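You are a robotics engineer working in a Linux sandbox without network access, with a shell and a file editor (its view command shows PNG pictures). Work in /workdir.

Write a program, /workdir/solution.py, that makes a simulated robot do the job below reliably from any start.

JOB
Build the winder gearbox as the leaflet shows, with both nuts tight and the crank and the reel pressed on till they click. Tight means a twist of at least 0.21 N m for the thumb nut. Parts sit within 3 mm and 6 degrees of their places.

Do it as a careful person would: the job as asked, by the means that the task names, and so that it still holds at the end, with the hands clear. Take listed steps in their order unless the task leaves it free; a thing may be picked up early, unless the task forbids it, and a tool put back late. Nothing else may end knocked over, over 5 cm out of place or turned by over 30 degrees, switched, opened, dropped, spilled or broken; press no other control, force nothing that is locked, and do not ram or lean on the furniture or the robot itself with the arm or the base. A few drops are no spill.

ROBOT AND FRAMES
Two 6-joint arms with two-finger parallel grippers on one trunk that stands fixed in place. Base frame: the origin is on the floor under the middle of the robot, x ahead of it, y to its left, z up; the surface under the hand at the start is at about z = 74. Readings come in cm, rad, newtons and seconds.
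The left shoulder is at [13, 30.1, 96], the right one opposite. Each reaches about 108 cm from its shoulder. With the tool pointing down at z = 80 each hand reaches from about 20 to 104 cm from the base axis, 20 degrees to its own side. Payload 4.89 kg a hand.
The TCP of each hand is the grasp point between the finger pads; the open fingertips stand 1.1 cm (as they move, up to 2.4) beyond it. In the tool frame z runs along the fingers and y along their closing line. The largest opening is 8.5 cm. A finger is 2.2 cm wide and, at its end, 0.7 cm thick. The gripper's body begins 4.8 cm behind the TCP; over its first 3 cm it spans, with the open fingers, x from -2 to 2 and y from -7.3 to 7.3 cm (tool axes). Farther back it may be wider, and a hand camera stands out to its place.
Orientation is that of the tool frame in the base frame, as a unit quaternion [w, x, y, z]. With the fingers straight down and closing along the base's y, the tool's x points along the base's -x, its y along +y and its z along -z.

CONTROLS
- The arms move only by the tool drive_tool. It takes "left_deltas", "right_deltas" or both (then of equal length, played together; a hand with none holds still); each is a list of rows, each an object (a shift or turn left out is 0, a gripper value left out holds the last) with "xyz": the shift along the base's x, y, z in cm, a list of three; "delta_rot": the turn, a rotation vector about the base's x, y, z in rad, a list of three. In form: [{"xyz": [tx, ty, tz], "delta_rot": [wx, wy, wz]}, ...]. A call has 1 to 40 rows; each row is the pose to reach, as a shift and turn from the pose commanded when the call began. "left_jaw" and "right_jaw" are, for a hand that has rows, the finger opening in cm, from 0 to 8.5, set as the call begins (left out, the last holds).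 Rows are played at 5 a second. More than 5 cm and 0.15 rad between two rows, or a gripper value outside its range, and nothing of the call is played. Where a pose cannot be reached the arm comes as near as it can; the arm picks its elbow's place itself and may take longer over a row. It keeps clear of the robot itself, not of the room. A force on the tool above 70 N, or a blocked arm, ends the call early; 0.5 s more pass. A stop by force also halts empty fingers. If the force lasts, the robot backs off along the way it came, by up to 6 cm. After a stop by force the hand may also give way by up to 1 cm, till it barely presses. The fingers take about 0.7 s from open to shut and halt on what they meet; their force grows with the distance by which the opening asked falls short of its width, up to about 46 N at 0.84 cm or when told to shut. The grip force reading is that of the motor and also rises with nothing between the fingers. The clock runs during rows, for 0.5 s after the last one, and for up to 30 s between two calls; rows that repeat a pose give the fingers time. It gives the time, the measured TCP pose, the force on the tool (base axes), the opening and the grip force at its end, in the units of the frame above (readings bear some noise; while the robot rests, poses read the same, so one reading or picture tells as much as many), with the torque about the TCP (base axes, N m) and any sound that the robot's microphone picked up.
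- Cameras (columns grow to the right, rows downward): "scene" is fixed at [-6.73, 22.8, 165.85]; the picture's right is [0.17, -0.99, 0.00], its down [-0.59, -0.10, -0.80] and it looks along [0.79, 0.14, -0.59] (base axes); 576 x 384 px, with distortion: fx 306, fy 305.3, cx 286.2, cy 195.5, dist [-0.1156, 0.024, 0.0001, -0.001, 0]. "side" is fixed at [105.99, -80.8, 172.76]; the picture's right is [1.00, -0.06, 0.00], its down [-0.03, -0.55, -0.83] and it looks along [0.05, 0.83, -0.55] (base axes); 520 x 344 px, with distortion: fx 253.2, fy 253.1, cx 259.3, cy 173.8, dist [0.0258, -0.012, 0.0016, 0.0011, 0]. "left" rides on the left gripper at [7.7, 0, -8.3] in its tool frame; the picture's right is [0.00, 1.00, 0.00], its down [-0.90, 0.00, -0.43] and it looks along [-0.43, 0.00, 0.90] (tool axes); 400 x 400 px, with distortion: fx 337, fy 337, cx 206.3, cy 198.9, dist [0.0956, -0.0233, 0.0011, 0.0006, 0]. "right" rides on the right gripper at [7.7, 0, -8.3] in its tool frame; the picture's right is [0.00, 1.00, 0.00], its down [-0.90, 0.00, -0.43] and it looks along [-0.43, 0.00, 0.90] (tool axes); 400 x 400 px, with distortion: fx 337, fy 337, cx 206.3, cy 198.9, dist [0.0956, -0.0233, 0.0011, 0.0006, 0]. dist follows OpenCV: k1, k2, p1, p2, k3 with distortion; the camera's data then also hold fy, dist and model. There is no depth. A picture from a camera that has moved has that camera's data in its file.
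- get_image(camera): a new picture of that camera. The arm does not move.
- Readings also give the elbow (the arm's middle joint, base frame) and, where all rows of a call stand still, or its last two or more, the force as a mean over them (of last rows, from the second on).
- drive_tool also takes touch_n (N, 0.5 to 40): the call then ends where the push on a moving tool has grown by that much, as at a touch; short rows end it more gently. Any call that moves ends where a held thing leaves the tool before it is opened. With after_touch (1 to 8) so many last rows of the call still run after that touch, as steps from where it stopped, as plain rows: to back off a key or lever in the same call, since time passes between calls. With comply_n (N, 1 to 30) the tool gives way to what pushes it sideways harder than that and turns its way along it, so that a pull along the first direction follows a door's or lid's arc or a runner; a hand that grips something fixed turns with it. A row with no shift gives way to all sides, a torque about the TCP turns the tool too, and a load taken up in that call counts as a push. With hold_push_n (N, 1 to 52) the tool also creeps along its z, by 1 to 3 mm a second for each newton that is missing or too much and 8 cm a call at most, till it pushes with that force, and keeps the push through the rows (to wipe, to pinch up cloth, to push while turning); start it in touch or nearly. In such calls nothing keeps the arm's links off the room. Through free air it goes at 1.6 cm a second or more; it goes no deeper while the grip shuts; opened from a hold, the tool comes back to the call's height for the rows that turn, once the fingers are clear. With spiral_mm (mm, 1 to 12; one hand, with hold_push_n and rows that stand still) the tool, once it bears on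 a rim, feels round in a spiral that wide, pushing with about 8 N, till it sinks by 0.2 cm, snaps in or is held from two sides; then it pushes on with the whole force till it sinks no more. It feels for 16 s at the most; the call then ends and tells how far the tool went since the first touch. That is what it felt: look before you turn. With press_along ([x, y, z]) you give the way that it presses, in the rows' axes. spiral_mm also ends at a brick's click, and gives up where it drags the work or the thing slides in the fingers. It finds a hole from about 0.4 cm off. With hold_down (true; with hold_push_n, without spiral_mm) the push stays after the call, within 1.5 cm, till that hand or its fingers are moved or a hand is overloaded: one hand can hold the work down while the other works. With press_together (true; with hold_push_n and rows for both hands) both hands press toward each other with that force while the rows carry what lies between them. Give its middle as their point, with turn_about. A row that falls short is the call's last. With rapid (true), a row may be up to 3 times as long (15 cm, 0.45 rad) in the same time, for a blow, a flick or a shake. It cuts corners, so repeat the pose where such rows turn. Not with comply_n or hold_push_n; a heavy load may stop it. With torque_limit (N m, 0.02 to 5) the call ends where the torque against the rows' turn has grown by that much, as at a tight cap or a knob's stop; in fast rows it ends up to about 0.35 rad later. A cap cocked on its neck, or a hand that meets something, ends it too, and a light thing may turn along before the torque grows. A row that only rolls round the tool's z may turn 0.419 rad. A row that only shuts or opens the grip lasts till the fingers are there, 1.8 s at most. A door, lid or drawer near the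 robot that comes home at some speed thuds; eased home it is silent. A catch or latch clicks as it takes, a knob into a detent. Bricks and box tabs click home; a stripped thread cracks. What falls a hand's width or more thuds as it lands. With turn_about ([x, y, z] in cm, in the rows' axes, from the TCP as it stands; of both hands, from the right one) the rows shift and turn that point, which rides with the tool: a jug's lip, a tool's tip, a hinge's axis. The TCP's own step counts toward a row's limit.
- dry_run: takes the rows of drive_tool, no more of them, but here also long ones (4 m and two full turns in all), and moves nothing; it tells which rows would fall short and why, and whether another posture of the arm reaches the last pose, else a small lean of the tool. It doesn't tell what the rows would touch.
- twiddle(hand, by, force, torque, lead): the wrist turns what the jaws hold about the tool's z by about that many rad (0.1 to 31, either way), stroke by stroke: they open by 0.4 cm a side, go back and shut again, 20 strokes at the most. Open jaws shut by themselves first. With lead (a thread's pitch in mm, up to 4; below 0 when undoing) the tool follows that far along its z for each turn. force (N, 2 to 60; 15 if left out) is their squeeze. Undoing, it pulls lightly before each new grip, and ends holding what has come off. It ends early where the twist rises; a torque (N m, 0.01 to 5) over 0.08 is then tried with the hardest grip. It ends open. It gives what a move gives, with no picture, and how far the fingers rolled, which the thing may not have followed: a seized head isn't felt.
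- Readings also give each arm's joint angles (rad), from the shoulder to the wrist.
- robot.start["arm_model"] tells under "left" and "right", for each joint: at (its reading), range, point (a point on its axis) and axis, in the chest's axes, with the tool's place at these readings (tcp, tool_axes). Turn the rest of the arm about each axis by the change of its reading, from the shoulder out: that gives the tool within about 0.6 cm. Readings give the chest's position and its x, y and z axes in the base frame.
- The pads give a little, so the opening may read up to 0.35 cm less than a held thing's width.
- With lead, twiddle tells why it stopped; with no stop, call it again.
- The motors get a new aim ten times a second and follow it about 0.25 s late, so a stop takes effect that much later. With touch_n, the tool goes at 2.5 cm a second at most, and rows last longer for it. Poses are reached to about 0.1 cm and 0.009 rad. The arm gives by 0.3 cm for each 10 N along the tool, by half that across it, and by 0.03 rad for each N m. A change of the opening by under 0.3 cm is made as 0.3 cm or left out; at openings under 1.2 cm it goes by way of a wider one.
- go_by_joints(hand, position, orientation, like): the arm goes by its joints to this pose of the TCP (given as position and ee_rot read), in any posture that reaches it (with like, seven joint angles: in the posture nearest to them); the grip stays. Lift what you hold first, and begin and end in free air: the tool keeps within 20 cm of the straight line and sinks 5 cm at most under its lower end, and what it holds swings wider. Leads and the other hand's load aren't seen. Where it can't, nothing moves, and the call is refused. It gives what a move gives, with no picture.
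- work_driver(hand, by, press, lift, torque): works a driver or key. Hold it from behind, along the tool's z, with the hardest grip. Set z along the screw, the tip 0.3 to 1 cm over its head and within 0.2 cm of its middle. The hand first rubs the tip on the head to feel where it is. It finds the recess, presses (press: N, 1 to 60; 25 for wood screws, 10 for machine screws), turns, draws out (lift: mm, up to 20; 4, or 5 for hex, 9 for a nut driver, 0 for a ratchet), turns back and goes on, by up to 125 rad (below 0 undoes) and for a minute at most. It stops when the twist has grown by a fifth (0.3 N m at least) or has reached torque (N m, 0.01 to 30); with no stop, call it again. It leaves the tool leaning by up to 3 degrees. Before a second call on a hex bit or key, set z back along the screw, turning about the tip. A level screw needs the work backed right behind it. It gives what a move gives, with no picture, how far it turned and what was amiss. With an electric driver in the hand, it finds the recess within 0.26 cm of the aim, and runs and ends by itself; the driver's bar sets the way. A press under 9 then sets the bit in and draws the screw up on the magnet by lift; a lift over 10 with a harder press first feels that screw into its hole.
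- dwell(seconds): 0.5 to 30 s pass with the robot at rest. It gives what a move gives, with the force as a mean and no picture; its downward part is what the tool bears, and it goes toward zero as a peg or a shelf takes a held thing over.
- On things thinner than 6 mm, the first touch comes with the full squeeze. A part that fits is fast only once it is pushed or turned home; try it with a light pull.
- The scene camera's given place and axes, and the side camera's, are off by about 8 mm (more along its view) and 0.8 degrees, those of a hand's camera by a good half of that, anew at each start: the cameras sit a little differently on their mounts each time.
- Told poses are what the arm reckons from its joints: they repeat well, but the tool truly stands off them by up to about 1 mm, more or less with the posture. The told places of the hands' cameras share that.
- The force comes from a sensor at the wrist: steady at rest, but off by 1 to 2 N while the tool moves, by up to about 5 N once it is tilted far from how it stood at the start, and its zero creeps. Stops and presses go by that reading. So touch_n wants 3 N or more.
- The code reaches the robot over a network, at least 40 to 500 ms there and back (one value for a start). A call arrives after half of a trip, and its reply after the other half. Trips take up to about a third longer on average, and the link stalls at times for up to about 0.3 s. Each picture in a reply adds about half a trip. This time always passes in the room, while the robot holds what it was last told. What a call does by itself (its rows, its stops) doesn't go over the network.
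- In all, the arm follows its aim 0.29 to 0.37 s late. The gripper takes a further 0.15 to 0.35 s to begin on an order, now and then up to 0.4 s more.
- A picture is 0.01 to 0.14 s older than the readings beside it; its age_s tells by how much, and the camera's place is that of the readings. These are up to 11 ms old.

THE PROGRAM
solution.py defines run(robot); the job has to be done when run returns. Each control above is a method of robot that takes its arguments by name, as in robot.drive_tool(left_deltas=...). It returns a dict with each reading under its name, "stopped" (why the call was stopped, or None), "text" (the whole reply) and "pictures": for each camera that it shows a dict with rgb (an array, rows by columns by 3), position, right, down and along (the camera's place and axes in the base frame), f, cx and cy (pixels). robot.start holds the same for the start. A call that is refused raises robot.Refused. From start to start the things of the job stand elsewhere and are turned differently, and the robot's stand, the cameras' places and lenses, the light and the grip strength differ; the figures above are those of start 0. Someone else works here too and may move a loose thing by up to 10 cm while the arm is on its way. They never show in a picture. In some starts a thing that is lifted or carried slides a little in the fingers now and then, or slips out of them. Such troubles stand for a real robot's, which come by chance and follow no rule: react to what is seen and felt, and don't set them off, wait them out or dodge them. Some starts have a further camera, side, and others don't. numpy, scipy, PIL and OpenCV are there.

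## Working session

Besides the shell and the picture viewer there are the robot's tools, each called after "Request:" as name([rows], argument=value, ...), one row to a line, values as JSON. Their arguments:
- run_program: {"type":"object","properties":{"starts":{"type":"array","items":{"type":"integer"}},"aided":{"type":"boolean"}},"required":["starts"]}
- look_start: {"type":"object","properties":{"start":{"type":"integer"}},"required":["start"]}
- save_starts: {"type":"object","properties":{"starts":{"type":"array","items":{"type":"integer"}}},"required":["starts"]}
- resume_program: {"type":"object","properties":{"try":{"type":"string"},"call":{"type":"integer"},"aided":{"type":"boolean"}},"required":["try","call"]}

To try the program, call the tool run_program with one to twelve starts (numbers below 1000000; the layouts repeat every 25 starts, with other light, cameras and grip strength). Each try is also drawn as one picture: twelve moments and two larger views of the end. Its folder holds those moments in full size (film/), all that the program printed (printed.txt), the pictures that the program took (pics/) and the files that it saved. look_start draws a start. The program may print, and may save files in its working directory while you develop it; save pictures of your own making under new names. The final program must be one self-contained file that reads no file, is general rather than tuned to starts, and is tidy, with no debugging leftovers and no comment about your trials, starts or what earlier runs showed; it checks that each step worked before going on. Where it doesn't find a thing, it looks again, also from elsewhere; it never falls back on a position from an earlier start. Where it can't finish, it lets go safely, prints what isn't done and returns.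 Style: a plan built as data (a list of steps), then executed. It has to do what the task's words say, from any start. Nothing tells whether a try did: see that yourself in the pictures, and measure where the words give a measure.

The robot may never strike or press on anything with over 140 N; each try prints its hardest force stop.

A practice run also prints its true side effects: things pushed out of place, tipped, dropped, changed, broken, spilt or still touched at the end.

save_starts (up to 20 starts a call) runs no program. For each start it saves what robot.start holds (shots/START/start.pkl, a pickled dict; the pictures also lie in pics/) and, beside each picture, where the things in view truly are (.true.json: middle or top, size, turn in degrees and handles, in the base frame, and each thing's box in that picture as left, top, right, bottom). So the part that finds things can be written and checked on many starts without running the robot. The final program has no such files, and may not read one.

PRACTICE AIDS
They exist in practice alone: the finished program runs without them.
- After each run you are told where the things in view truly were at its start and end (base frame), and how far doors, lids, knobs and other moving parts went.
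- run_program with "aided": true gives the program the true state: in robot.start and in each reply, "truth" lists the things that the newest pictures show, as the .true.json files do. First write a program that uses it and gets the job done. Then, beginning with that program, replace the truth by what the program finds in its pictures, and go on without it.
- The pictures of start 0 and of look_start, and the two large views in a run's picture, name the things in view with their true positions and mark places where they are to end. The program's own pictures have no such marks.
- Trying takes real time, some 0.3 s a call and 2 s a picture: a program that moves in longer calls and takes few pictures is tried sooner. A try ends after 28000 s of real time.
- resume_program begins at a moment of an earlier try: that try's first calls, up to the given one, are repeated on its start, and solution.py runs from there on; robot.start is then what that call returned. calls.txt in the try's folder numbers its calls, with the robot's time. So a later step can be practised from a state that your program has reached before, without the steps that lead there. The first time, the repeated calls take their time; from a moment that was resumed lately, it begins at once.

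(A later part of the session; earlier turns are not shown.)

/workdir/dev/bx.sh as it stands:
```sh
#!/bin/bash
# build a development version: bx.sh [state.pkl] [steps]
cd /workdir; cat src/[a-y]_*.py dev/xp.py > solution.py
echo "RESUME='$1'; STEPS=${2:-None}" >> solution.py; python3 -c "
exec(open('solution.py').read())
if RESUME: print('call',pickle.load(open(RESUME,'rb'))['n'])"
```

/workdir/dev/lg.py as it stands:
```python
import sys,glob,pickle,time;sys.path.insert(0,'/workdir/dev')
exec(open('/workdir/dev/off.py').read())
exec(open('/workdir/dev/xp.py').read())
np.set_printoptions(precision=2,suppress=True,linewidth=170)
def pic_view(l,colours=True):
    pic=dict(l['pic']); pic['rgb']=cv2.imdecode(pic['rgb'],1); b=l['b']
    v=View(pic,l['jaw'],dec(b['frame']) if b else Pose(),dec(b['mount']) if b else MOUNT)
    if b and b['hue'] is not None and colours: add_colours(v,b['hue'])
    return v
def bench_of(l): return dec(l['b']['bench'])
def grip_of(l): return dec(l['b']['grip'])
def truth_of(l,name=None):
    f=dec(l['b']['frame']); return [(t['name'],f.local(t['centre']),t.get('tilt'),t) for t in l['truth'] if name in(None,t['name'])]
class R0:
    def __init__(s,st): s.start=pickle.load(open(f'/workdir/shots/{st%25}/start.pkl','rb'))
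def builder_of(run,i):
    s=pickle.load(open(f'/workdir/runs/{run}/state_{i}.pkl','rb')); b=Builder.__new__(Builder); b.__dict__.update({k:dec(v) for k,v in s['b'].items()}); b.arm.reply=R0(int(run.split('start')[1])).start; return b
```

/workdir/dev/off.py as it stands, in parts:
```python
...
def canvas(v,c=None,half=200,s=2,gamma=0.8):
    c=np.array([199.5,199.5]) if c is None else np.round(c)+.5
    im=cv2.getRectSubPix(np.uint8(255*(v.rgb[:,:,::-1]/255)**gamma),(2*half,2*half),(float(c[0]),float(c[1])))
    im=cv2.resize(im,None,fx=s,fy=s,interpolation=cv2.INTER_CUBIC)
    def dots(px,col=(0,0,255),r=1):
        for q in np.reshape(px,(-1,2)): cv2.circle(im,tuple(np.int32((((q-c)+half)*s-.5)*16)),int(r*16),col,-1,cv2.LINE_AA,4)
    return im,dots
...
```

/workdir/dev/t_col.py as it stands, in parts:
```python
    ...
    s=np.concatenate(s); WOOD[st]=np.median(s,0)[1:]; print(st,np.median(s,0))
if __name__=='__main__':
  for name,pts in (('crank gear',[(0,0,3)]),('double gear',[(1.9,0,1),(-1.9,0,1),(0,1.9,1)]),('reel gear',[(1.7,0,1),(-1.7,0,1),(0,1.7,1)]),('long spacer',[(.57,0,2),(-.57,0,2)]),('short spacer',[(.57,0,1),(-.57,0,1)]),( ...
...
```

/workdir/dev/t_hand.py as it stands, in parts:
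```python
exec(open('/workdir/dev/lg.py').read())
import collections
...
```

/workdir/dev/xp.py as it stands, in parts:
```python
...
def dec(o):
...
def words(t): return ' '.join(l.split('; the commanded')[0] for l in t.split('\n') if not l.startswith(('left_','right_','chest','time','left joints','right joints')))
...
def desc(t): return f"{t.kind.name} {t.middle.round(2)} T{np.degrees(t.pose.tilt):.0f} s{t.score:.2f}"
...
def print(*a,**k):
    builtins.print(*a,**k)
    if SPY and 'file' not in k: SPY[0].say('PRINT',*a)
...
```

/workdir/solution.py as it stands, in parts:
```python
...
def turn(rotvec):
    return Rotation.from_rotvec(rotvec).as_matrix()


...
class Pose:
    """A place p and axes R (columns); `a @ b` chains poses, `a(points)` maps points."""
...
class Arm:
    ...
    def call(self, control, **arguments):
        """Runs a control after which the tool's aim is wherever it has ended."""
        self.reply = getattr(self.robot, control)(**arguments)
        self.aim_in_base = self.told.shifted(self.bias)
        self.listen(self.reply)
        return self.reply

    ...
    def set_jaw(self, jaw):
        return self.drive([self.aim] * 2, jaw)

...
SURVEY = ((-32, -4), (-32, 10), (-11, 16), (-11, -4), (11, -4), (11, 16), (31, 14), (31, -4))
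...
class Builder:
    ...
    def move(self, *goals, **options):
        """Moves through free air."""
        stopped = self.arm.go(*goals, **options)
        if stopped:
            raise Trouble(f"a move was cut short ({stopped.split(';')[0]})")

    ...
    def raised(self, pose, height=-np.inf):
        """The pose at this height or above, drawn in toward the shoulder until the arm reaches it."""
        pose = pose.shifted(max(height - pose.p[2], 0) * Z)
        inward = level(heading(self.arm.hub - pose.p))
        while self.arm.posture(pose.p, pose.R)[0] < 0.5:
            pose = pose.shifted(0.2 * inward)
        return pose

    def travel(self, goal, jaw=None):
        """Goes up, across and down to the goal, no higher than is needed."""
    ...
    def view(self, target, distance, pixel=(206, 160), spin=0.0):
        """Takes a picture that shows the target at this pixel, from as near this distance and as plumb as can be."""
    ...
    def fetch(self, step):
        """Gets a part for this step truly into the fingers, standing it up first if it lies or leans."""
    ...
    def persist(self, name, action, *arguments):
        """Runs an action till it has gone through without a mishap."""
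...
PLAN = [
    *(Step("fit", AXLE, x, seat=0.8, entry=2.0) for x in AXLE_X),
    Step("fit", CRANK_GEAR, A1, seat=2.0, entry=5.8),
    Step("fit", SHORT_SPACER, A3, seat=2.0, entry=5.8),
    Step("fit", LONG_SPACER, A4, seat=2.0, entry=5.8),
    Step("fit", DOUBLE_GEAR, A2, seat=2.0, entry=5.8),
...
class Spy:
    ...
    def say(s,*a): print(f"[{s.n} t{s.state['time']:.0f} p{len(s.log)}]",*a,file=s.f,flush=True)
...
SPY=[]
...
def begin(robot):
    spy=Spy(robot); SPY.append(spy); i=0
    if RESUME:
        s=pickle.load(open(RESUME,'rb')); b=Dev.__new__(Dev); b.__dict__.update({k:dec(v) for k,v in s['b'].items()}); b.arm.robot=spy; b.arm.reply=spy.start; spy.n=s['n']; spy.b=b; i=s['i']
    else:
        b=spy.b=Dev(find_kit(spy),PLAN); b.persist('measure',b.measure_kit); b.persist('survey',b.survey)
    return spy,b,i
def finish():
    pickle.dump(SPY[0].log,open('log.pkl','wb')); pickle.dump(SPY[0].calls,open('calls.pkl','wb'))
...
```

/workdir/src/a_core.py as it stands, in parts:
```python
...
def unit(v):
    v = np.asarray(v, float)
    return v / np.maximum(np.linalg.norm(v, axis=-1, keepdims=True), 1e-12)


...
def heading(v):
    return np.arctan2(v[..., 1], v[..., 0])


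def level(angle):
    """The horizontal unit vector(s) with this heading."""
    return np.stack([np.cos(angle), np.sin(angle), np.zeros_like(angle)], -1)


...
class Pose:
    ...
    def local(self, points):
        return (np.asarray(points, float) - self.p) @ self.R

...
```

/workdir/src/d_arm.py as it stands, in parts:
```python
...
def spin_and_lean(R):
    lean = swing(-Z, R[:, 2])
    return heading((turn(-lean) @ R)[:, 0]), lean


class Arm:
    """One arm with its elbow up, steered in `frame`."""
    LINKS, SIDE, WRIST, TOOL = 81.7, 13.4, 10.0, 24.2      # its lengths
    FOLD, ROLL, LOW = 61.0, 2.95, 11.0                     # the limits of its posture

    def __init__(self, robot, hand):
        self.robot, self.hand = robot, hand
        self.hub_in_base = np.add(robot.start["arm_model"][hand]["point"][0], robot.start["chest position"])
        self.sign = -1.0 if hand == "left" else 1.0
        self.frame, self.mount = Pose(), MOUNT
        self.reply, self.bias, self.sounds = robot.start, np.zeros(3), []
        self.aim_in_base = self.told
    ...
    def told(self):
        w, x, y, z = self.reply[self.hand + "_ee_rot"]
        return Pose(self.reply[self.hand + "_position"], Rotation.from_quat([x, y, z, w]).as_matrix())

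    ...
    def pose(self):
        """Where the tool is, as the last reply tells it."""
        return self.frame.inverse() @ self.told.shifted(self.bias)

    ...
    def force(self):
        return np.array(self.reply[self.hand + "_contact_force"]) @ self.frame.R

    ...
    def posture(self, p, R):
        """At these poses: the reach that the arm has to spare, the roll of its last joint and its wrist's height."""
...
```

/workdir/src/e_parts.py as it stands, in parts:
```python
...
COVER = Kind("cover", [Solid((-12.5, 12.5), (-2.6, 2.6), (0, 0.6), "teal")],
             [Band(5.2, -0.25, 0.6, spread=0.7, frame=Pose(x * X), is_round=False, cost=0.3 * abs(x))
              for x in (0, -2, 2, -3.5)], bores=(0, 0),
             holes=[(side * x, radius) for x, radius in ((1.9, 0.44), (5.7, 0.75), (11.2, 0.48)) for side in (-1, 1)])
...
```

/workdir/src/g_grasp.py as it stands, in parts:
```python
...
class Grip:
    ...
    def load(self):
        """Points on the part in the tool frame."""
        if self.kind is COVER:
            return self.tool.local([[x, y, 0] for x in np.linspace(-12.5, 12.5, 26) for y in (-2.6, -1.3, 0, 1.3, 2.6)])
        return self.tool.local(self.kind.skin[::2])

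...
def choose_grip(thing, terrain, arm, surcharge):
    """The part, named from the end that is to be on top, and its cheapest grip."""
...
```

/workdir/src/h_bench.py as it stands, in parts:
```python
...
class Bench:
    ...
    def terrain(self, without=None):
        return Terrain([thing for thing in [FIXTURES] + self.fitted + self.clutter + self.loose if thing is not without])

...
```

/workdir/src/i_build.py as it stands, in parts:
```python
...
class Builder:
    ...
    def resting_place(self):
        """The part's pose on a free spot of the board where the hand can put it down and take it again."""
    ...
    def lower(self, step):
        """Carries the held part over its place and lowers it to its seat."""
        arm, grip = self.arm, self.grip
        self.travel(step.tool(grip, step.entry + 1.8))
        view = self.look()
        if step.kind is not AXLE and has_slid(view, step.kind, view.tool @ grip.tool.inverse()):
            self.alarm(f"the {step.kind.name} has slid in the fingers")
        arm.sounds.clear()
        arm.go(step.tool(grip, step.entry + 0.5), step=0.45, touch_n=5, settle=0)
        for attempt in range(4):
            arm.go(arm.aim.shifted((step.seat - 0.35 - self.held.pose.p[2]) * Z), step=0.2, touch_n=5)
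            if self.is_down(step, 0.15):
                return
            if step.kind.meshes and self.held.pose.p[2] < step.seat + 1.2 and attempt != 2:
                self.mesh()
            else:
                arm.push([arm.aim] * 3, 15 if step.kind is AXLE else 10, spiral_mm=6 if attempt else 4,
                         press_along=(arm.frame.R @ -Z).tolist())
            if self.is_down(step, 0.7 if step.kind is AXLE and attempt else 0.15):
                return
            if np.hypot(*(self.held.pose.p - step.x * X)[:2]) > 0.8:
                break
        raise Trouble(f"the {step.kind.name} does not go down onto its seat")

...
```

```bash
cd /workdir && awk '/STEP 10/,/STEP 14/' runs/018_start15/trace.txt | cut -c1-230
```

```text
[252 t483 p64] STEP 10 fit the reel gear at x = +5.7 cm
[256 t490 p66]   inspect reel gear [  3.93 -11.38   1.24] T18 s0.77 -> reel gear [  3.9  -11.38   1.2 ] T16 s0.79 truth-est [ 0.05 -0.11  0.02] T16
[262 t502 p67]   picked w1.40 pitch0 rest0 true0 rough0 tip[-0.   -0.04  1.3 ]
[272 t520 p69]   inspect reel gear [20.    8.94  1.53] T0 s1.00 -> reel gear [19.96  8.93  1.55] T0 s0.82 truth-est [ 0.05 -0.01 -0.04] T0
[278 t531 p70]   picked w1.31 pitch0 rest0 true1 rough0 tip[-0.03 -0.02  1.36]
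[281 t536 p71]   held truth-est [0.03 0.01 0.05] T0
[281 t536 p71]   slide [0.11 0.57]
[283 t542 p71]   down? h-seat -0.02 xy [ 0.01 -0.03] F[-0.4 -0.6  0.2] w1.31 | stopped in row 15 (left hand): the force on the tool changed by 
[287 t546 p72]   left truth-est [ 0.05 -0.03 -0.04] T0
[287 t546 p72] STEP 11 fit the pillar at x = -11.2 cm
[291 t553 p74]   inspect pillar [ 18.7  -11.05   0.55] T0 s0.93 -> pillar [ 18.73 -11.04   0.55] T0 s0.95 truth-est [ 0.   -0.05 -0.04] T0
[297 t565 p75]   picked w1.80 pitch0 rest0 true1 rough0 tip[-0.01 -0.04  1.27]
[300 t570 p76]   held truth-est [ 0.04 -0.06  0.  ] T0
[300 t570 p76]   slide [0.03 0.65]
[302 t579 p76]   down? h-seat -0.01 xy [0.02 0.  ] F[-1.5 -0.6  0.1] w1.80 | stopped in row 32 (left hand): the force on the tool changed by 
[306 t584 p77]   left truth-est [-0.02 -0.08 -0.04] T0
[306 t584 p77] STEP 12 fit the pillar at x = +11.2 cm
[311 t592 p79]   inspect pillar [27.68  5.92  1.55] T0 s0.92 -> pillar [27.64  5.99  1.55] T0 s0.95 truth-est [ 0.01 -0.02 -0.04] T0
[317 t604 p80]   picked w1.76 pitch0 rest0 true1 rough0 tip[0.02 0.   0.92]
[320 t609 p81]   held truth-est [ 0.07 -0.03  0.06] T0
[320 t609 p81]   slide [0.05 0.6 ]
[322 t618 p81]   down? h-seat -0.06 xy [-0.03  0.03] F[-1.3 -0.4  0.1] w1.76 | stopped in row 32 (left hand): the force on the tool changed by 
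[326 t623 p82]   left truth-est [ 0.07 -0.01 -0.04] T0
[326 t623 p82] STEP 13 fit the cover at x = +0.0 cm
[331 t630 p84]   inspect cover [ 0.04 11.95  1.5 ] T0 s0.92 -> cover [-0.01 12.    1.5 ] T0 s0.89 truth-est [-0.07 -0.02  0.01] T0
[337 t642 p85]   picked w5.20 pitch0 rest0 true1 rough0 tip[ 0.    0.04 -0.54]
[340 t646 p86]   held truth-est [-0.12  0.01  0.05] T0
[340 t646 p86]   slide [0.1  0.64]
[342 t651 p86]   down? h-seat 1.19 xy [ 0.04 -0.01] F[-0.9 -0.6 -0.1] w5.20 | stopped in row 11 (left hand): the force on the tool changed by 
[343 t660 p86]   ! drive_tool the left tool went since the first touch: [-0.01, 0.02, -0.35] stopped in row 3 (left hand): it sank and bears again, or is held from two sides
[343 t660 p86]   push 10 4 [ 0.05 -0.01  5.81] the left tool went since the first touch: [-0.01, 0.02, -0.35] stopped in row 3 (left hand): it sank and bears again, or is held from two sides | after [ 0.3 -0.4  0. ] [0.01 0.06 7.3
[343 t660 p86]   down? h-seat 0.71 xy [ 0.05 -0.01] F[ 0.3 -0.4  0. ] w5.20 | the left tool went since the first touch: [-0.01, 0.02, -0.35] s
[344 t662 p86]   down? h-seat 0.71 xy [ 0.05 -0.01] F[-0.3 -0.3  0.4] w5.20 | stopped in row 3 (left hand): the force on the tool changed by a
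[345 t668 p86]   ! drive_tool the left tool went since the first touch: [-0.06, 0.01, -0.06] stopped in row 3 (left hand): it sank and bears again, or is held from two sides
[345 t668 p86]   push 10 6 [ 0.08 -0.05  5.75] the left tool went since the first touch: [-0.06, 0.01, -0.06] stopped in row 3 (left hand): it sank and bears again, or is held from two sides | after [-0.7 -0.1  0. ] [0.06 0.01 7.2
[345 t668 p86]   down? h-seat 0.65 xy [ 0.08 -0.05] F[-0.7 -0.1  0. ] w5.20 | the left tool went since the first touch: [-0.06, 0.01, -0.06] s
[346 t670 p86]   down? h-seat 0.65 xy [ 0.08 -0.03] F[-0.4 -0.4  0.3] w5.20 | stopped in row 3 (left hand): the force on the tool changed by a
[347 t677 p86]   ! drive_tool the left tool went since the first touch: [-0.06, -0.01, -0.09] stopped in row 3 (left hand): it sank and bears again, or is held from two sides
[347 t677 p86]   push 10 6 [ 0.09 -0.02  5.66] the left tool went since the first touch: [-0.06, -0.01, -0.09] stopped in row 3 (left hand): it sank and bears again, or is held from two sides | after [-1.2 -0.5  0.2] [0.07 0.03 7.
[347 t677 p86]   down? h-seat 0.56 xy [ 0.09 -0.02] F[-1.2 -0.5  0.2] w5.20 | the left tool went since the first touch: [-0.06, -0.01, -0.09] 
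[348 t678 p86]   down? h-seat 0.56 xy [ 0.07 -0.  ] F[-1.1 -0.8  0.5] w5.20 | stopped in row 4 (left hand): the force on the tool changed by a
[349 t685 p86]   ! drive_tool the left tool went since the first touch: [-0.1, 0.02, -0.06] stopped in row 3 (left hand): it sank and bears again, or is held from two sides
[349 t685 p86]   push 10 6 [ 0.11 -0.06  5.61] the left tool went since the first touch: [-0.1, 0.02, -0.06] stopped in row 3 (left hand): it sank and bears again, or is held from two sides | after [-1.5  0.6 -0.1] [ 0.1  -0.02  7
[349 t685 p86]   down? h-seat 0.51 xy [ 0.11 -0.06] F[-1.5  0.6 -0.1] w5.20 | the left tool went since the first touch: [-0.1, 0.02, -0.06] st
[349 t685 p86] PRINT fit the cover at x = +0.0 cm: the cover does not go down onto its seat
[349 t685 p86]   RECOVER [ 0.1  -0.02  7.14] F[-1.5  0.6 -0.1] w5.20 | the left tool went since the first touch: [-0.1, 0.02, -0.06] stopped in row 3 (left hand): it sank and bears again, or is held from two sides
[360 t703 p88]   inspect cover [-0.01 12.02  2.97] T0 s1.00 -> cover [-0.19 12.17  1.5 ] T0 s0.72 truth-est [-0.04 -0.2   0.51] T3
[366 t716 p89]   picked w5.17 pitch0 rest0 true1 rough0 tip[ 0.02  0.03 -0.54]
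[370 t725 p90]   held truth-est [ 0.1  -0.04  0.58] T3
[370 t725 p90]   slide [0.22 0.51]
[372 t731 p90]   down? h-seat 0.52 xy [-0.1  -0.03] F[-0.6 -0.4 -1.5] w5.17 | stopped in row 14 (left hand): the force on the tool changed by 
[373 t735 p90]   ! drive_tool the left tool went since the first touch: [0.06, -0.01, -0.63] stopped in row 3 (left hand): it sank and bears again, or is held from two sides
[373 t735 p90]   push 10 4 [-0.09  0.04  4.56] the left tool went since the first touch: [0.06, -0.01, -0.63] stopped in row 3 (left hand): it sank and bears again, or is held from two sides | after [-1.2 -1.5  0.5] [-0.18 -0.    
[373 t735 p90]   down? h-seat -0.54 xy [-0.09  0.04] F[-1.2 -1.5  0.5] w5.17 | the left tool went since the first touch: [0.06, -0.01, -0.63] s
[377 t739 p91]   left truth-est [0.03 0.02 0.01] T0
[377 t739 p91] STEP 14 screw on the thumb nut at x = -11.2 cm
```

```bash
cd /workdir && awk '/STEP 2 /,/STEP 6 /' runs/018_start21/trace.txt | cut -c1-200 | grep -v '! drive_tool the left' | head -60
```

```text
[60 t121 p19] STEP 2 fit the axle at x = +1.9 cm
[67 t131 p20]   picked w0.81 pitch0 rest0 true1 rough0 tip[-0.06  0.02  2.67]
[70 t136 p21]   held truth-est [-0.09  0.02 -0.05] T1
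[72 t139 p21]   down? h-seat 1.00 xy [0.05 0.01] F[1.  0.  0.7] w0.81 | stopped in row 7 (left hand): the force on the tool changed by as m
[73 t147 p21]   push 15 4 [1.97 0.04 0.78] the left tool went since the first touch: [-0.08, -0.08, -0.01] stopped in row 3 (left hand): it sank and bears again, or is held from two sides | after [-0.
[73 t147 p21]   down? h-seat -0.02 xy [0.07 0.04] F[-0.4 -0.4  0.9] w0.81 | the left tool went since the first touch: [-0.08, -0.08, -0.01] 
[77 t151 p22]   left truth-est [ 0.03  0.06 -0.  ] T0
[77 t151 p22] STEP 3 fit the axle at x = +5.7 cm
[84 t162 p23]   picked w0.81 pitch10 rest0 true1 rough0 tip[-0.18  0.03  2.75]
[87 t167 p24]   held truth-est [-0.11 -0.03 -0.05] T0
[89 t170 p24]   down? h-seat 1.06 xy [0.02 0.02] F[1.  0.3 0.6] w0.81 | stopped in row 6 (left hand): the force on the tool changed by as m
[90 t174 p24]   push 15 4 [5.76 0.1  0.83] the left tool went since the first touch: [-0.02, 0.01, -0.98] stopped in row 3 (left hand): it sank and bears again, or is held from two sides | after [ 1.2
[90 t174 p24]   down? h-seat 0.03 xy [0.06 0.1 ] F[ 1.2 -0.5  1.8] w0.81 | the left tool went since the first touch: [-0.02, 0.01, -0.98] s
[94 t178 p25]   left truth-est [ 0.05  0.07 -0.  ] T0
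[94 t178 p25] STEP 4 fit the crank gear at x = -5.7 cm
[99 t185 p27]   inspect crank gear [-39.29   0.99   0.16] T103 s0.67 -> crank gear [-39.45   0.9    0.11] T102 s0.80 truth-est [0.15 0.11 0.09] T102
[105 t198 p28]   picked w1.40 pitch110 rest50 true0 rough0 tip[ 0.21 -0.02  3.01]
[116 t220 p30]   inspect crank gear [-28.14  -1.68   4.97] T50 s1.00 -> None truth-est [ 1.87  1.17 -2.47] T0
[118 t223 p31]   look_round crank gear [-28.14  -1.68   4.97] T50 s1.00 -> crank gear [-26.3   -0.55   2.53] T0 s0.83 truth-est [ 0.02  0.04 -0.03] T0
[122 t229 p33]   inspect crank gear [-26.3   -0.55   2.53] T0 s0.83 -> crank gear [-26.3   -0.58   2.52] T0 s0.83 truth-est [ 0.02  0.07 -0.03] T0
[128 t238 p34]   picked w1.40 pitch0 rest0 true1 rough0 tip[0.03 0.02 2.87]
[131 t242 p35]   held truth-est [0.03 0.04 0.04] T0
[131 t242 p35]   slide [0.12 0.62]
[133 t245 p35]   down? h-seat 3.94 xy [-0.08  0.08] F[ 0.1 -0.2  1.6] w1.40 | hardest press of base, trunk or arm so far: 77 N stops so far: 1
[134 t249 p35]   push 10 4 [-5.84 -0.01  2.11] the left tool went since the first touch: [0.03, 0.09, -3.78] hardest press of base, trunk or arm so far: 77 N stops so far: 1 stopped in row 3 (left  | 
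[134 t249 p35]   down? h-seat 0.11 xy [-0.14 -0.01] F[ 0.6 -0.3  1.1] w1.40 | the left tool went since the first touch: [0.03, 0.09, -3.78] ha
[138 t253 p36]   left truth-est [-0.    0.32  0.17] T4
[138 t253 p36] STEP 5 fit the short spacer at x = +1.9 cm
[143 t260 p38]   inspect short spacer [28.88  3.04  0.5 ] T0 s0.92 -> short spacer [28.86  3.07  0.5 ] T0 s0.92 truth-est [ 0.08  0.03 -0.  ] T0
[149 t270 p39]   picked w1.40 pitch0 rest0 true1 rough0 tip[-0.03  0.02  0.13]
[152 t274 p40]   held truth-est [ 0.08  0.04 -0.02] T0
[152 t274 p40]   slide [0.03 0.51]
[154 t277 p40]   down? h-seat 3.92 xy [0.03 0.07] F[ 0.2 -0.2  0.9] w1.40 | hardest press of base, trunk or arm so far: 77 N stops so far: 1
[155 t286 p40]   push 10 4 [1.78 0.13 2.16] the left tool went since the first touch: [0.14, 0.0, -3.73] hardest press of base, trunk or arm so far: 77 N stops so far: 1 stopped in row 3 (left h | aft
[155 t286 p40]   down? h-seat 0.16 xy [-0.12  0.13] F[ 0.6 -0.2  1.2] w1.40 | the left tool went since the first touch: [0.14, 0.0, -3.73] har
[156 t287 p40]   down? h-seat 0.16 xy [-0.12  0.13] F[ 0.5 -0.1  1. ] w1.40 | hardest press of base, trunk or arm so far: 77 N stops so far: 1
[157 t294 p40]   push 10 6 [2.   0.12 2.15] the left tool went since the first touch: [-0.22, -0.15, 0.0] hardest press of base, trunk or arm so far: 77 N stops so far: 1 stopped in row 3 (left  | aft
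[157 t294 p40]   down? h-seat 0.15 xy [0.1  0.12] F[-0.2  0.5  0.8] w1.40 | the left tool went since the first touch: [-0.22, -0.15, 0.0] ha
[158 t296 p40]   down? h-seat 0.15 xy [0.06 0.11] F[0.6 0.  0.8] w1.40 | hardest press of base, trunk or arm so far: 77 N stops so far: 1 st
[159 t303 p40]   push 10 6 [ 1.84 -0.24  2.23] the left tool went since the first touch: [-0.17, 0.35, 0.06] hardest press of base, trunk or arm so far: 77 N stops so far: 1 stopped in row 3 (left  | 
[159 t303 p40]   down? h-seat 0.23 xy [-0.06 -0.24] F[0.5 0.1 0. ] w1.40 | the left tool went since the first touch: [-0.17, 0.35, 0.06] harde
[160 t304 p40]   down? h-seat 0.22 xy [-0.05 -0.23] F[ 0.2 -0.2  0.1] w1.40 | hardest press of base, trunk or arm so far: 77 N stops so far: 1
[161 t310 p40]   push 10 6 [ 2.15 -0.25  2.21] the left tool went since the first touch: [-0.24, -0.23, 0.01] hardest press of base, trunk or arm so far: 77 N stops so far: 1 stopped in row 3 (left | 
[161 t310 p40]   down? h-seat 0.21 xy [ 0.25 -0.25] F[5.2 0.  2. ] w1.40 | the left tool went since the first touch: [-0.24, -0.23, 0.01] hard
[161 t310 p40] PRINT fit the short spacer at x = +1.9 cm: the short spacer does not go down onto its seat
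[161 t310 p40]   RECOVER [ 2.16 -0.25  4.79] F[5.2 0.  2. ] w1.40 | the left tool went since the first touch: [-0.24, -0.23, 0.01] hardest press of base, trunk or arm so far: 77 N stops so far: 1 stop
[173 t331 p42]   inspect short spacer [17.85  5.04  0.47] T0 s1.00 -> short spacer [17.83  5.    0.5 ] T0 s0.87 truth-est [ 0.07  0.06 -0.  ] T0
[179 t340 p43]   picked w1.36 pitch0 rest0 true1 rough0 tip[0.04 0.05 0.12]
[182 t344 p44]   held truth-est [0.07 0.08 0.01] T0
[182 t344 p44]   slide [0.04 0.46]
[184 t347 p44]   down? h-seat 4.07 xy [-0.09  0.06] F[ 0.1 -0.4  1.2] w1.36 | hardest press of base, trunk or arm so far: 77 N stops so far: 1
[186 t366 p44]   push 10 4 [1.69 0.09 6.06] the left tool went since the first touch: [0.06, 0.06, 0.0] hardest press of base, trunk or arm so far: 77 N stops so far: 1 | after [ 0.1 -0.1  0.7] [1.63 
[186 t366 p44]   down? h-seat 4.06 xy [-0.21  0.09] F[ 0.1 -0.1  0.7] w1.36 | hardest press of base, trunk or arm so far: 77 N stops so far: 1
[187 t367 p44]   down? h-seat 4.04 xy [-0.23  0.12] F[0.2 0.1 0.6] w1.36 | hardest press of base, trunk or arm so far: 77 N stops so far: 1 st
[189 t385 p44]   push 10 6 [ 1.47 -0.55  6.06] the left tool went since the first touch: [-0.36, 0.48, 0.01] hardest press of base, trunk or arm so far: 77 N stops so far: 1 | after [1.  1.  2.5] [ 1.
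[189 t385 p44]   down? h-seat 4.06 xy [-0.43 -0.55] F[1.  1.  2.5] w1.36 | hardest press of base, trunk or arm so far: 77 N stops so far: 1
[190 t386 p44]   down? h-seat 4.04 xy [-0.43 -0.52] F[0.1 0.1 0. ] w1.36 | hardest press of base, trunk or arm so far: 77 N stops so far: 1 st
[191 t402 p44]   push 10 6 [ 0.97 -0.63  2.23] the left tool went since the first touch: [0.33, 0.39, -3.8] hardest press of base, trunk or arm so far: 77 N stops so far: 1 stopped in row 3 (left h | 
[191 t402 p44]   down? h-seat 0.23 xy [-0.93 -0.63] F[ 0.1 -0.1  1.5] w1.36 | the left tool went since the first touch: [0.33, 0.39, -3.8] har
[191 t402 p44] PRINT fit the short spacer at x = +1.9 cm: the short spacer does not go down onto its seat
```

```bash
cd /workdir && for s in 1 2 3 5 8 10 12 15 18 19; do echo "== $s"; awk '/STEP 13/,/STEP 14/' runs/018_start$s/trace.txt | grep -E 'held|down\?|left truth' | cut -c1-90 | head -5; done
```

```text
== 1
[321 t607 p80]   held truth-est [-0.03 -0.03  0.01] T0
[323 t613 p80]   down? h-seat -0.02 xy [0.04 0.02] F[0.7 0.  0.3] w5.20 | stopped in row 1
[327 t617 p81]   left truth-est [-0.04 -0.04  0.02] T0
== 2
[344 t597 p83]   held truth-est [-0.1  -0.02  0.01] T0
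[346 t600 p83]   down? h-seat 1.90 xy [0.03 0.03] F[ 0.2  0.3 -0.7] w5.21 | stopped in row
[347 t608 p83]   ! drive_tool the right tool went since the first touch: [-0.12, -0.01, -0
[347 t608 p83]   push 10 4 [0.16 0.04 5.14] the right tool went since the first touch: [-0
[347 t608 p83]   down? h-seat 0.04 xy [0.16 0.04] F[-0.4 -0.2  0.9] w5.21 | the right tool
== 3
[402 t701 p96]   held truth-est [-0.1   0.03  0.01] T0
[404 t706 p96]   down? h-seat 0.10 xy [-0.01 -0.05] F[ 0.3 -1.4  0.6] w5.20 | stopped in r
[408 t710 p97]   left truth-est [-0.14 -0.07  0.02] T0
== 5
[375 t646 p89]   held truth-est [-0.02 -0.03 -0.11] T0
[377 t652 p89]   down? h-seat -0.01 xy [0.07 0.03] F[ 0.8 -0.6  0.7] w5.21 | stopped in ro
[381 t656 p90]   left truth-est [ 0.04  0.01 -0.11] T0
== 8
[341 t669 p85]   held truth-est [-0.06 -0.05 -0.03] T0
[343 t675 p85]   down? h-seat -0.01 xy [ 0.01 -0.01] F[ 0.6 -0.3  1.6] w5.21 | stopped in 
[347 t680 p86]   left truth-est [-0.09  0.04 -0.04] T0
== 10
[394 t734 p98]   held truth-est [-0.08 -0.12 -0.01] T0
[396 t740 p98]   down? h-seat 0.00 xy [0.04 0.03] F[-0.5 -0.9  0.5] w5.20 | stopped in row
[400 t744 p99]   left truth-est [-0.05 -0.07 -0.01] T0
== 12
[392 t755 p112]   held truth-est [ 0.08  0.02 -0.11] T0
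[394 t760 p112]   down? h-seat 0.02 xy [0.02 0.08] F[-0.6  0.4  1. ] w5.20 | stopped in ro
[398 t764 p113]   left truth-est [ 0.11  0.09 -0.06] T0
== 15
[340 t646 p86]   held truth-est [-0.12  0.01  0.05] T0
[342 t651 p86]   down? h-seat 1.19 xy [ 0.04 -0.01] F[-0.9 -0.6 -0.1] w5.20 | stopped in r
[343 t660 p86]   ! drive_tool the left tool went since the first touch: [-0.01, 0.02, -0.3
[343 t660 p86]   push 10 4 [ 0.05 -0.01  5.81] the left tool went since the first touch: [
[343 t660 p86]   down? h-seat 0.71 xy [ 0.05 -0.01] F[ 0.3 -0.4  0. ] w5.20 | the left too
== 18
[294 t594 p74]   held truth-est [ 0.07  0.05 -0.02] T0
[296 t600 p74]   down? h-seat -0.03 xy [0.05 0.03] F[1.3 1.1 0.6] w5.21 | stopped in row 1
[300 t604 p75]   left truth-est [ 0.11  0.08 -0.01] T0
== 19
[414 t722 p98]   held truth-est [-0.02 -0.08 -0.17] T0
[416 t728 p98]   down? h-seat 0.01 xy [0.01 0.04] F[ 0.1 -0.3  1.3] w5.20 | stopped in row
[420 t732 p99]   left truth-est [-0.01 -0.06 -0.11] T0
```

```bash
cd /workdir && cat > dev/cl.py <<'E'
import sys; exec(open('/workdir/dev/lg.py').read())
def calls(run): return pickle.load(open(f'/workdir/runs/{run}/calls.pkl','rb'))
def show(run,a,b):
    L=load(run); f=dec([l for l in L if l['b']][-1]['b']['frame'])
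    for n,step,tag,name,kw,o in calls(run):
        if a<=n<=b:
            h='left' if 'left_deltas' in kw or kw.get('hand')=='left' else 'right'
            w,x,y,z=o[h+'_ee_rot']; R=f.R.T@Rotation.from_quat([x,y,z,w]).as_matrix(); sp,le=spin_and_lean(R)
            print(n,f"t{o['time']:.0f}",tag,{k.replace('_deltas',''):v for k,v in kw.items() if k!='press_along'},f.local(o[h+'_position']),f"spin{np.degrees(sp):.0f} lean{np.degrees(le[:2]).round()}",'F',(np.array(o[h+'_contact_force'])@f.R).round(1),f"w{o[h+'_gripper_width']:.2f}",words(o['text'])[:110])
if __name__=='__main__': show(sys.argv[1],int(sys.argv[2]),int(sys.argv[3]))
E
grep -l "hardest press" runs/018_*/trace.txt; python3 dev/cl.py 018_start21 99 133 | cut -c1-250
```

```text
runs/018_start21/trace.txt
100 t192 fit/fetch/pick/pick/travel {'left': 25, 'left_jaw': 3.2} [-38.87  -0.39   5.06] spin-172 lean[13. 10.] F [ 0.4  0.  -0.3] w3.15 
102 t193 fit/fetch/pick/pick {'left': 1} [-38.97  -0.3    4.99] spin-172 lean[13.  9.] F [ 0.3  0.1 -0.3] w3.15 
103 t195 fit/fetch/pick/pick {'touch_n': 6, 'left': 7} [-39.42   0.32   2.15] spin-172 lean[13.  9.] F [ 0.9  0.1 -0.3] w3.15 
104 t197 fit/fetch/pick/pick {'left': 2, 'left_jaw': 0.0} [-39.42   0.32   2.15] spin-172 lean[13.  9.] F [ 0.8  0.  -0.4] w1.40 
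105 t198 fit/fetch/pick/pick {'left': 3} [-39.42   0.32   3.65] spin-172 lean[13.  9.] F [ 0.4  0.1 -0.8] w1.40 
106 t199 fit/fetch/put_down/travel {'left': 1} [-39.42   0.31   5.56] spin-172 lean[13.  9.] F [ 0.1 -0.1 -1.2] w1.40 
107 t203 fit/fetch/put_down/travel {'left': 16} [-26.6   -0.25   6.62] spin-149 lean[-31.  51.] F [ 0.4 -1.2  0.6] w1.40 
108 t206 fit/fetch/put_down {'touch_n': 4, 'left': 13} [-26.7   -0.91   6.31] spin-149 lean[-31.  52.] F [ 0.7 -1.7  1. ] w1.40 the left forearm leant on something, up to 78 N hardest press of base, trunk or arm so far: 77 N stops so far:
109 t208 fit/fetch/put_down {'left': 2, 'left_jaw': 3.2} [-26.69  -0.9    6.34] spin-149 lean[-31.  52.] F [ 0.5 -1.6  1.1] w3.20 hardest press of base, trunk or arm so far: 77 N stops so far: 1
110 t209 fit/fetch/put_down/withdraw {'left': 3} [-25.94  -0.46   6.85] spin-149 lean[-31.  52.] F [ 0.6 -1.3  1. ] w3.20 hardest press of base, trunk or arm so far: 77 N stops so far: 1
111 t210 fit/fetch/put_down/withdraw {'left': 3} [-24.49   0.39   7.81] spin-149 lean[-31.  52.] F [ 0.8 -1.6  1.1] w3.20 hardest press of base, trunk or arm so far: 77 N stops so far: 1
112 t211 fit/fetch/pick/pick/find/inspect/inspect/travel {'left': 1} [-24.5    0.4   10.78] spin-149 lean[-30.  52.] F [ 0.6 -1.4  0.9] w3.20 hardest press of base, trunk or arm so far: 77 N stops so far: 1
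113 t217 fit/fetch/pick/pick/find/inspect/inspect/travel {'left': 28, 'left_jaw': 8.5} [-31.67  -5.73  14.03] spin-32 lean[-0.  0.] F [-0.1 -0.5  0. ] w8.51 hardest press of base, trunk or arm so far: 77 N stops so far: 1
115 t220 fit/fetch/pick/pick/find/inspect/inspect/travel {'left': 8, 'left_jaw': 8.5} [-25.87   3.96  14.08] spin-32 lean[-0.  0.] F [ 0.4 -0.1 -0.1] w8.51 hardest press of base, trunk or arm so far: 77 N stops so far: 1
117 t223 fit/fetch/pick/pick/find/look_round/look_round/travel {'left': 8, 'left_jaw': 8.5} [-25.44  -2.98  22.38] spin-32 lean[0. 0.] F [-0.1  0.3  0. ] w8.51 hardest press of base, trunk or arm so far: 77 N stops so far: 1
119 t227 fit/fetch/pick/pick/find/inspect/inspect/travel {'left': 8, 'left_jaw': 8.5} [-29.99  -4.54  11.64] spin-33 lean[ 1. -0.] F [ 0.1 -0.1  0.3] w8.51 hardest press of base, trunk or arm so far: 77 N stops so far: 1
121 t229 fit/fetch/pick/pick/find/inspect/inspect/travel {'left': 8, 'left_jaw': 8.5} [-23.84   5.06  11.67] spin-33 lean[-0. -0.] F [ 0.1  0.  -0.2] w8.51 hardest press of base, trunk or arm so far: 77 N stops so far: 1
123 t232 fit/fetch/pick/pick/travel {'left': 6, 'left_jaw': 3.2} [-26.26  -0.63   8.32] spin-29 lean[-0.  0.] F [ 0.  -0.1 -0.1] w3.15 hardest press of base, trunk or arm so far: 77 N stops so far: 1
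125 t233 fit/fetch/pick/pick {'left': 1} [-26.25  -0.61   8.33] spin-26 lean[-0. -0.] F [-0.1 -0.2 -0.1] w3.15 hardest press of base, trunk or arm so far: 77 N stops so far: 1
126 t235 fit/fetch/pick/pick {'touch_n': 6, 'left': 7} [-26.23  -0.6    5.28] spin-26 lean[-0. -0.] F [ 0.6 -0.5 -0.1] w3.15 hardest press of base, trunk or arm so far: 77 N stops so far: 1
127 t237 fit/fetch/pick/pick {'left': 2, 'left_jaw': 0.0} [-26.24  -0.59   5.29] spin-26 lean[-0. -0.] F [ 0.4 -0.2 -0.1] w1.40 hardest press of base, trunk or arm so far: 77 N stops so far: 1
128 t238 fit/fetch/pick/pick {'left': 3} [-26.25  -0.58   6.8 ] spin-26 lean[-0. -0.] F [ 0.1 -0.4 -0.5] w1.40 hardest press of base, trunk or arm so far: 77 N stops so far: 1
129 t240 fit/lower/travel {'left': 3} [-26.22  -0.61  14.79] spin-26 lean[-0. -0.] F [-0.2 -0.4 -0.7] w1.40 hardest press of base, trunk or arm so far: 77 N stops so far: 1
130 t242 fit/lower/travel {'left': 10} [-5.62 -0.08 12.91] spin0 lean[ 0. -0.] F [-0.1 -0.3 -0.4] w1.40 hardest press of base, trunk or arm so far: 77 N stops so far: 1
132 t244 fit/lower {'touch_n': 5, 'left': 3} [-5.65  0.04 11.55] spin0 lean[ 0. -0.] F [ 0.  -0.3 -0.3] w1.40 hardest press of base, trunk or arm so far: 77 N stops so far: 1
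133 t245 fit/lower {'touch_n': 5, 'left': 25} [-5.71  0.07 11.22] spin0 lean[ 0. -0.] F [ 0.1 -0.2  1.6] w1.40 hardest press of base, trunk or arm so far: 77 N stops so far: 1 stopped in row 5 (left hand): the force on th
```

```bash
cd /workdir && cat > /tmp/t.py <<'E'
exec(open('/workdir/dev/cl.py').read().split("if __name__")[0])
run='018_start21'; b=builder_of(run,4); arm=b.arm; f=arm.frame
for n,step,tag,name,kw,o in calls(run):
    if n in (107,108):
        arm.reply=o; P=arm.pose; p,R=P.p,P.R
        wrist=p-24.2*R[:,2]; w=wrist-arm.hub; az=heading(w)-arm.sign*np.arcsin(13.4/np.hypot(*w[:2])); fifth=unit(np.cross(R[:,2],level(az+np.pi/2))); fourth=wrist-10*fifth
        print(n,'wrist',wrist,'fourth',fourth,'side end',fourth-arm.sign*12.7*level(az+np.pi/2),'elbow',f.local(o['left_elbow']),'hub',arm.hub)
        print(words(o['text']))
# lowest wrist heights over all runs
import glob
for d in sorted(glob.glob('/workdir/runs/018_*')):
    run=d.split('/')[-1]; b=builder_of(run,0); arm=b.arm; H=[]
    for n,step,tag,name,kw,o in calls(run):
        if step>=0: arm.reply=o; H.append((round(float(arm.posture(arm.pose.p,arm.pose.R)[2]),1),step,tag.split('/')[-1]))
    seen={}
    for h,s,t in sorted(H): seen.setdefault(s,(h,s,t))
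    print(run,list(seen.values())[:4])
E
python3 /tmp/t.py
```

```text
107 wrist [-8.76 10.55 18.89] fourth [-2.04  5.44 13.53] side end [-9.73 -4.67 13.53] elbow [ 13.39 -22.19  40.  ] hub [ 43.21 -45.81  21.  ]

108 wrist [-8.71  9.79 18.43] fourth [-2.05  4.81 12.87] side end [-9.66 -5.35 12.87] elbow [ 13.16 -22.39  39.91] hub [ 43.21 -45.81  21.  ]
the left forearm leant on something, up to 78 N hardest press of base, trunk or arm so far: 77 N stops so far: 1 stopped in row 12 (left hand): the arm was blocked (forearm on something outside)
018_start1 [(20.8, 16, 'pick'), (24.4, 3, 'pick'), (25.4, 7, 'pick'), (25.4, 18, 'travel')]
018_start10 [(12.9, 7, 'put_down'), (13.2, 6, 'put_down'), (20.0, 15, 'pick'), (23.9, 18, 'travel')]
018_start12 [(16.0, 16, 'put_down'), (22.8, 12, 'pick'), (25.8, 10, 'pick'), (26.3, 6, 'pick')]
018_start15 [(12.7, 4, 'put_down'), (18.4, 15, 'pick'), (22.7, 16, 'put_down'), (24.3, 3, 'pick')]
018_start18 [(13.4, 16, 'pick'), (21.1, 15, 'put_down'), (24.2, 11, 'travel'), (24.5, 3, 'pick')]
018_start19 [(17.5, 16, 'pick'), (24.4, 2, 'pick'), (24.5, 3, 'pick'), (25.1, 8, 'pick')]
018_start2 [(15.9, 16, 'put_down'), (22.9, 8, 'pick'), (23.1, 10, 'pick'), (24.2, 18, 'travel')]
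018_start21 [(12.9, 4, 'put_down'), (18.1, 5, 'travel'), (26.1, 6, 'pick'), (27.2, 3, 'pick')]
018_start22 [(14.8, 3, 'recover'), (24.4, 2, 'pick'), (27.1, 1, 'pick'), (29.3, 0, 'pick')]
018_start3 [(13.1, 16, 'put_down'), (14.5, 12, 'put_down'), (14.9, 15, 'pick'), (22.0, 8, 'pick')]
018_start5 [(16.6, 16, 'pick'), (24.0, 14, 'pick'), (24.5, 3, 'pick'), (24.7, 4, 'put_down')]
018_start8 [(21.8, 16, 'put_down'), (23.9, 18, 'travel'), (24.1, 8, 'pick'), (24.4, 2, 'pick')]
```

```bash
cd /workdir && cat > dev/t_low.py <<'E'
exec(open('/workdir/dev/lg.py').read())
import glob
for d in sorted(glob.glob('/workdir/runs/'+sys.argv[1])):
    run=d.split('/')[-1]; b=builder_of(run,0); arm=b.arm
    for t in b.bench.loose:
        if t.score<0.66 or t.kind is COVER: continue
        far=np.linalg.norm((t.middle-arm.hub)[:2])
        if t.is_flat and far<88: continue
        out=[]
        for low in (11,16.5):
            Arm.LOW=low; costs=[]
            try:
                th,g=choose_grip(t,b.bench.terrain(t),arm,lambda a,g:0)
                tool=th.pose@g.tool; b.grip=g; arm.aim_in_base=arm.frame@tool
                try: r=g.is_true or bool(b.resting_place())
                except Trouble: r=False
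                out.append(f"pitch{np.degrees(np.arccos(np.clip(-g.tool.R[2,2],-1,1))):.0f} lean{np.degrees(np.pi-tool.tilt):.0f} true{int(g.is_true)} rough{int(g.is_rough)} rest{int(r)}")
            except Trouble as e: out.append('NONE')
        if out[0]!=out[1] or 'NONE' in out or 'rest0' in out[1]: print(run,desc(t),out,flush=True)
E
python3 dev/t_low.py '018_start1*' > /tmp/o1 & python3 dev/t_low.py '018_start[2-9]*' > /tmp/o2; wait; cat /tmp/o1 /tmp/o2
```

```text
018_start10 thumb nut [34.7   4.65  0.4 ] T62 s0.77 ['pitch0 lean62 true0 rough0 rest1', 'pitch10 lean52 true0 rough0 rest1']
018_start15 thumb nut [34.68 -6.94  0.35] T58 s0.75 ['pitch0 lean58 true0 rough0 rest1', 'pitch10 lean48 true0 rough0 rest1']
018_start18 crank [26.09 -9.68  0.91] T91 s0.82 ['pitch60 lean42 true0 rough0 rest1', 'pitch60 lean31 true0 rough0 rest1']
018_start18 thumb nut [35.45 -7.19  0.36] T82 s0.70 ['pitch20 lean62 true0 rough0 rest1', 'pitch60 lean22 true0 rough0 rest1']
018_start3 thumb nut [  7.89 -10.71   0.37] T54 s0.83 ['pitch0 lean54 true0 rough0 rest1', 'pitch10 lean44 true0 rough0 rest1']
```

```bash
cd /workdir && sed -i 's/FOLD, ROLL, LOW = 61.0, 2.95, 11.0 /FOLD, ROLL, LOW = 61.0, 2.95, 16.5 /' src/d_arm.py && cat dev/mont.py && cat > /tmp/t.py <<'E'
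exec(open('/workdir/dev/lg.py').read())
L=load('018_start22'); ims=[]
for i in (13,16,17,19):
    l=L[i]; v=pic_view(l,False); im,d=canvas(v,None,200,1.2); ims.append(im); print(i,l['name'])
cv2.imwrite('/workdir/dev/a.png',np.vstack([np.hstack(ims[:2]),np.hstack(ims[2:])]))
E
python3 /tmp/t.py
```

```text
import cv2,numpy as np,sys
def mont(files,cols,out,scale=1,labels=None,size=None):
    ims=[]
    for i,f in enumerate(files):
        im=cv2.imread(f) if isinstance(f,str) else f
        if im is None: im=np.zeros((100,100,3),np.uint8)
        if scale!=1: im=cv2.resize(im,None,fx=scale,fy=scale,interpolation=cv2.INTER_CUBIC if scale>1 else cv2.INTER_AREA)
        im=im.copy()
        if labels: cv2.putText(im,str(labels[i]),(3,14),0,0.5,(0,0,255),1)
        ims.append(im)
    h=max(i.shape[0] for i in ims);w=max(i.shape[1] for i in ims)
    rows=(len(ims)+cols-1)//cols
    o=np.zeros((rows*h,cols*w,3),np.uint8)
    for i,im in enumerate(ims):
        o[(i//cols)*h:(i//cols)*h+im.shape[0],(i%cols)*w:(i%cols)*w+im.shape[1]]=im
    cv2.imwrite(out,o)
if __name__=='__main__':
    mont(sys.argv[4:],int(sys.argv[2]),sys.argv[1],float(sys.argv[3]),[f.split('/')[-1] for f in sys.argv[4:]])
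13 fit/fetch/pick/pick
16 fit/fetch/pick/pick
17 recover/recover/look_round/look_round
19 fit/lower
```

View /workdir/dev/a.png

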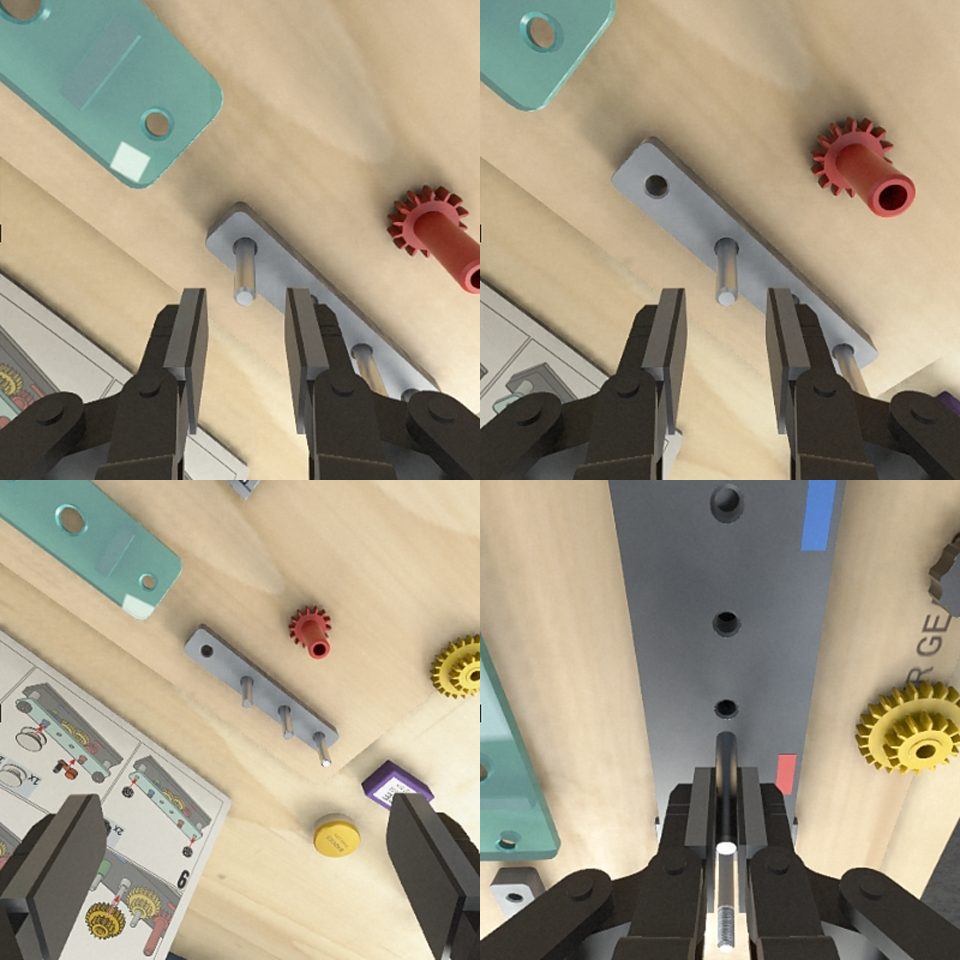

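```bash
cd /workdir && cat > dev/m7.py <<'E'

def run(robot):
    try:
        spy,b,i=begin(robot); arm=b.arm; rng=np.random.default_rng(int(abs(arm.mount.p[0]*1e6))%100000)
        spots=[(rng.uniform(-22,-15),rng.uniform(7,12)),(rng.uniform(-16,-8),rng.uniform(3,9)),(rng.uniform(-8,4),rng.uniform(-2,2)),(rng.uniform(-14,-4),rng.uniform(5,13))]
        for k,(x,y) in enumerate(spots):
            b.persist('fetch',b.fetch,PLAN[k]); g=b.grip
            b.travel(Pose([x,y,rng.uniform(3.5,6)],turn(rng.uniform(-.5,0)*Z)@g.upright)@g.tool); b.grip=None; arm.set_jaw(3); arm.call('dwell',seconds=3)
            b.move(b.raised(arm.aim,16)); b.view(np.array([x,y,0]),33); spy.say('DROP',x,y,[(t[1].round(1).tolist(),t[2]) for t in [(t['name'],arm.frame.local(t['centre']),t.get('tilt')) for t in spy.truth if t['name']=='steel axle']])
        b.fetch(PLAN[13]); g=b.grip
        b.travel(Pose([rng.uniform(-3,8),rng.uniform(6,13),rng.uniform(3,6)],turn(rng.uniform(-.5,.5)*Z)@g.upright)@g.tool); b.grip=None; arm.set_jaw(7); arm.call('dwell',seconds=3); b.move(b.raised(arm.aim,18))
        T={}
        for x,y in SURVEY:
            b.view(np.array([x,y,0.]),33); spy.log[-1]['name']='survey2'
            for t in spy.truth:
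                if t['name'] in('steel axle','acrylic cover'): T[tuple(np.round(t['centre']))]=t
        for t in T.values():
            c=arm.frame.local(t['centre']); spy.say('AT',t['name'],c,t.get('tilt'))
            d,ap=(34,30) if 'cover' in t['name'] else (20,100)
            for side in(-1,1):
                if b.view(c,d,(206+side*ap,170)): spy.log[-1].update(name='close',part=t)
        print('ok')
    except Exception:
        SPY[0].say(traceback.format_exc()); print('FAILED',traceback.format_exc()[-300:])
    finally: finish()
E
bash dev/bx.sh; cat dev/m7.py >> solution.py
```

```text
(no output)
```

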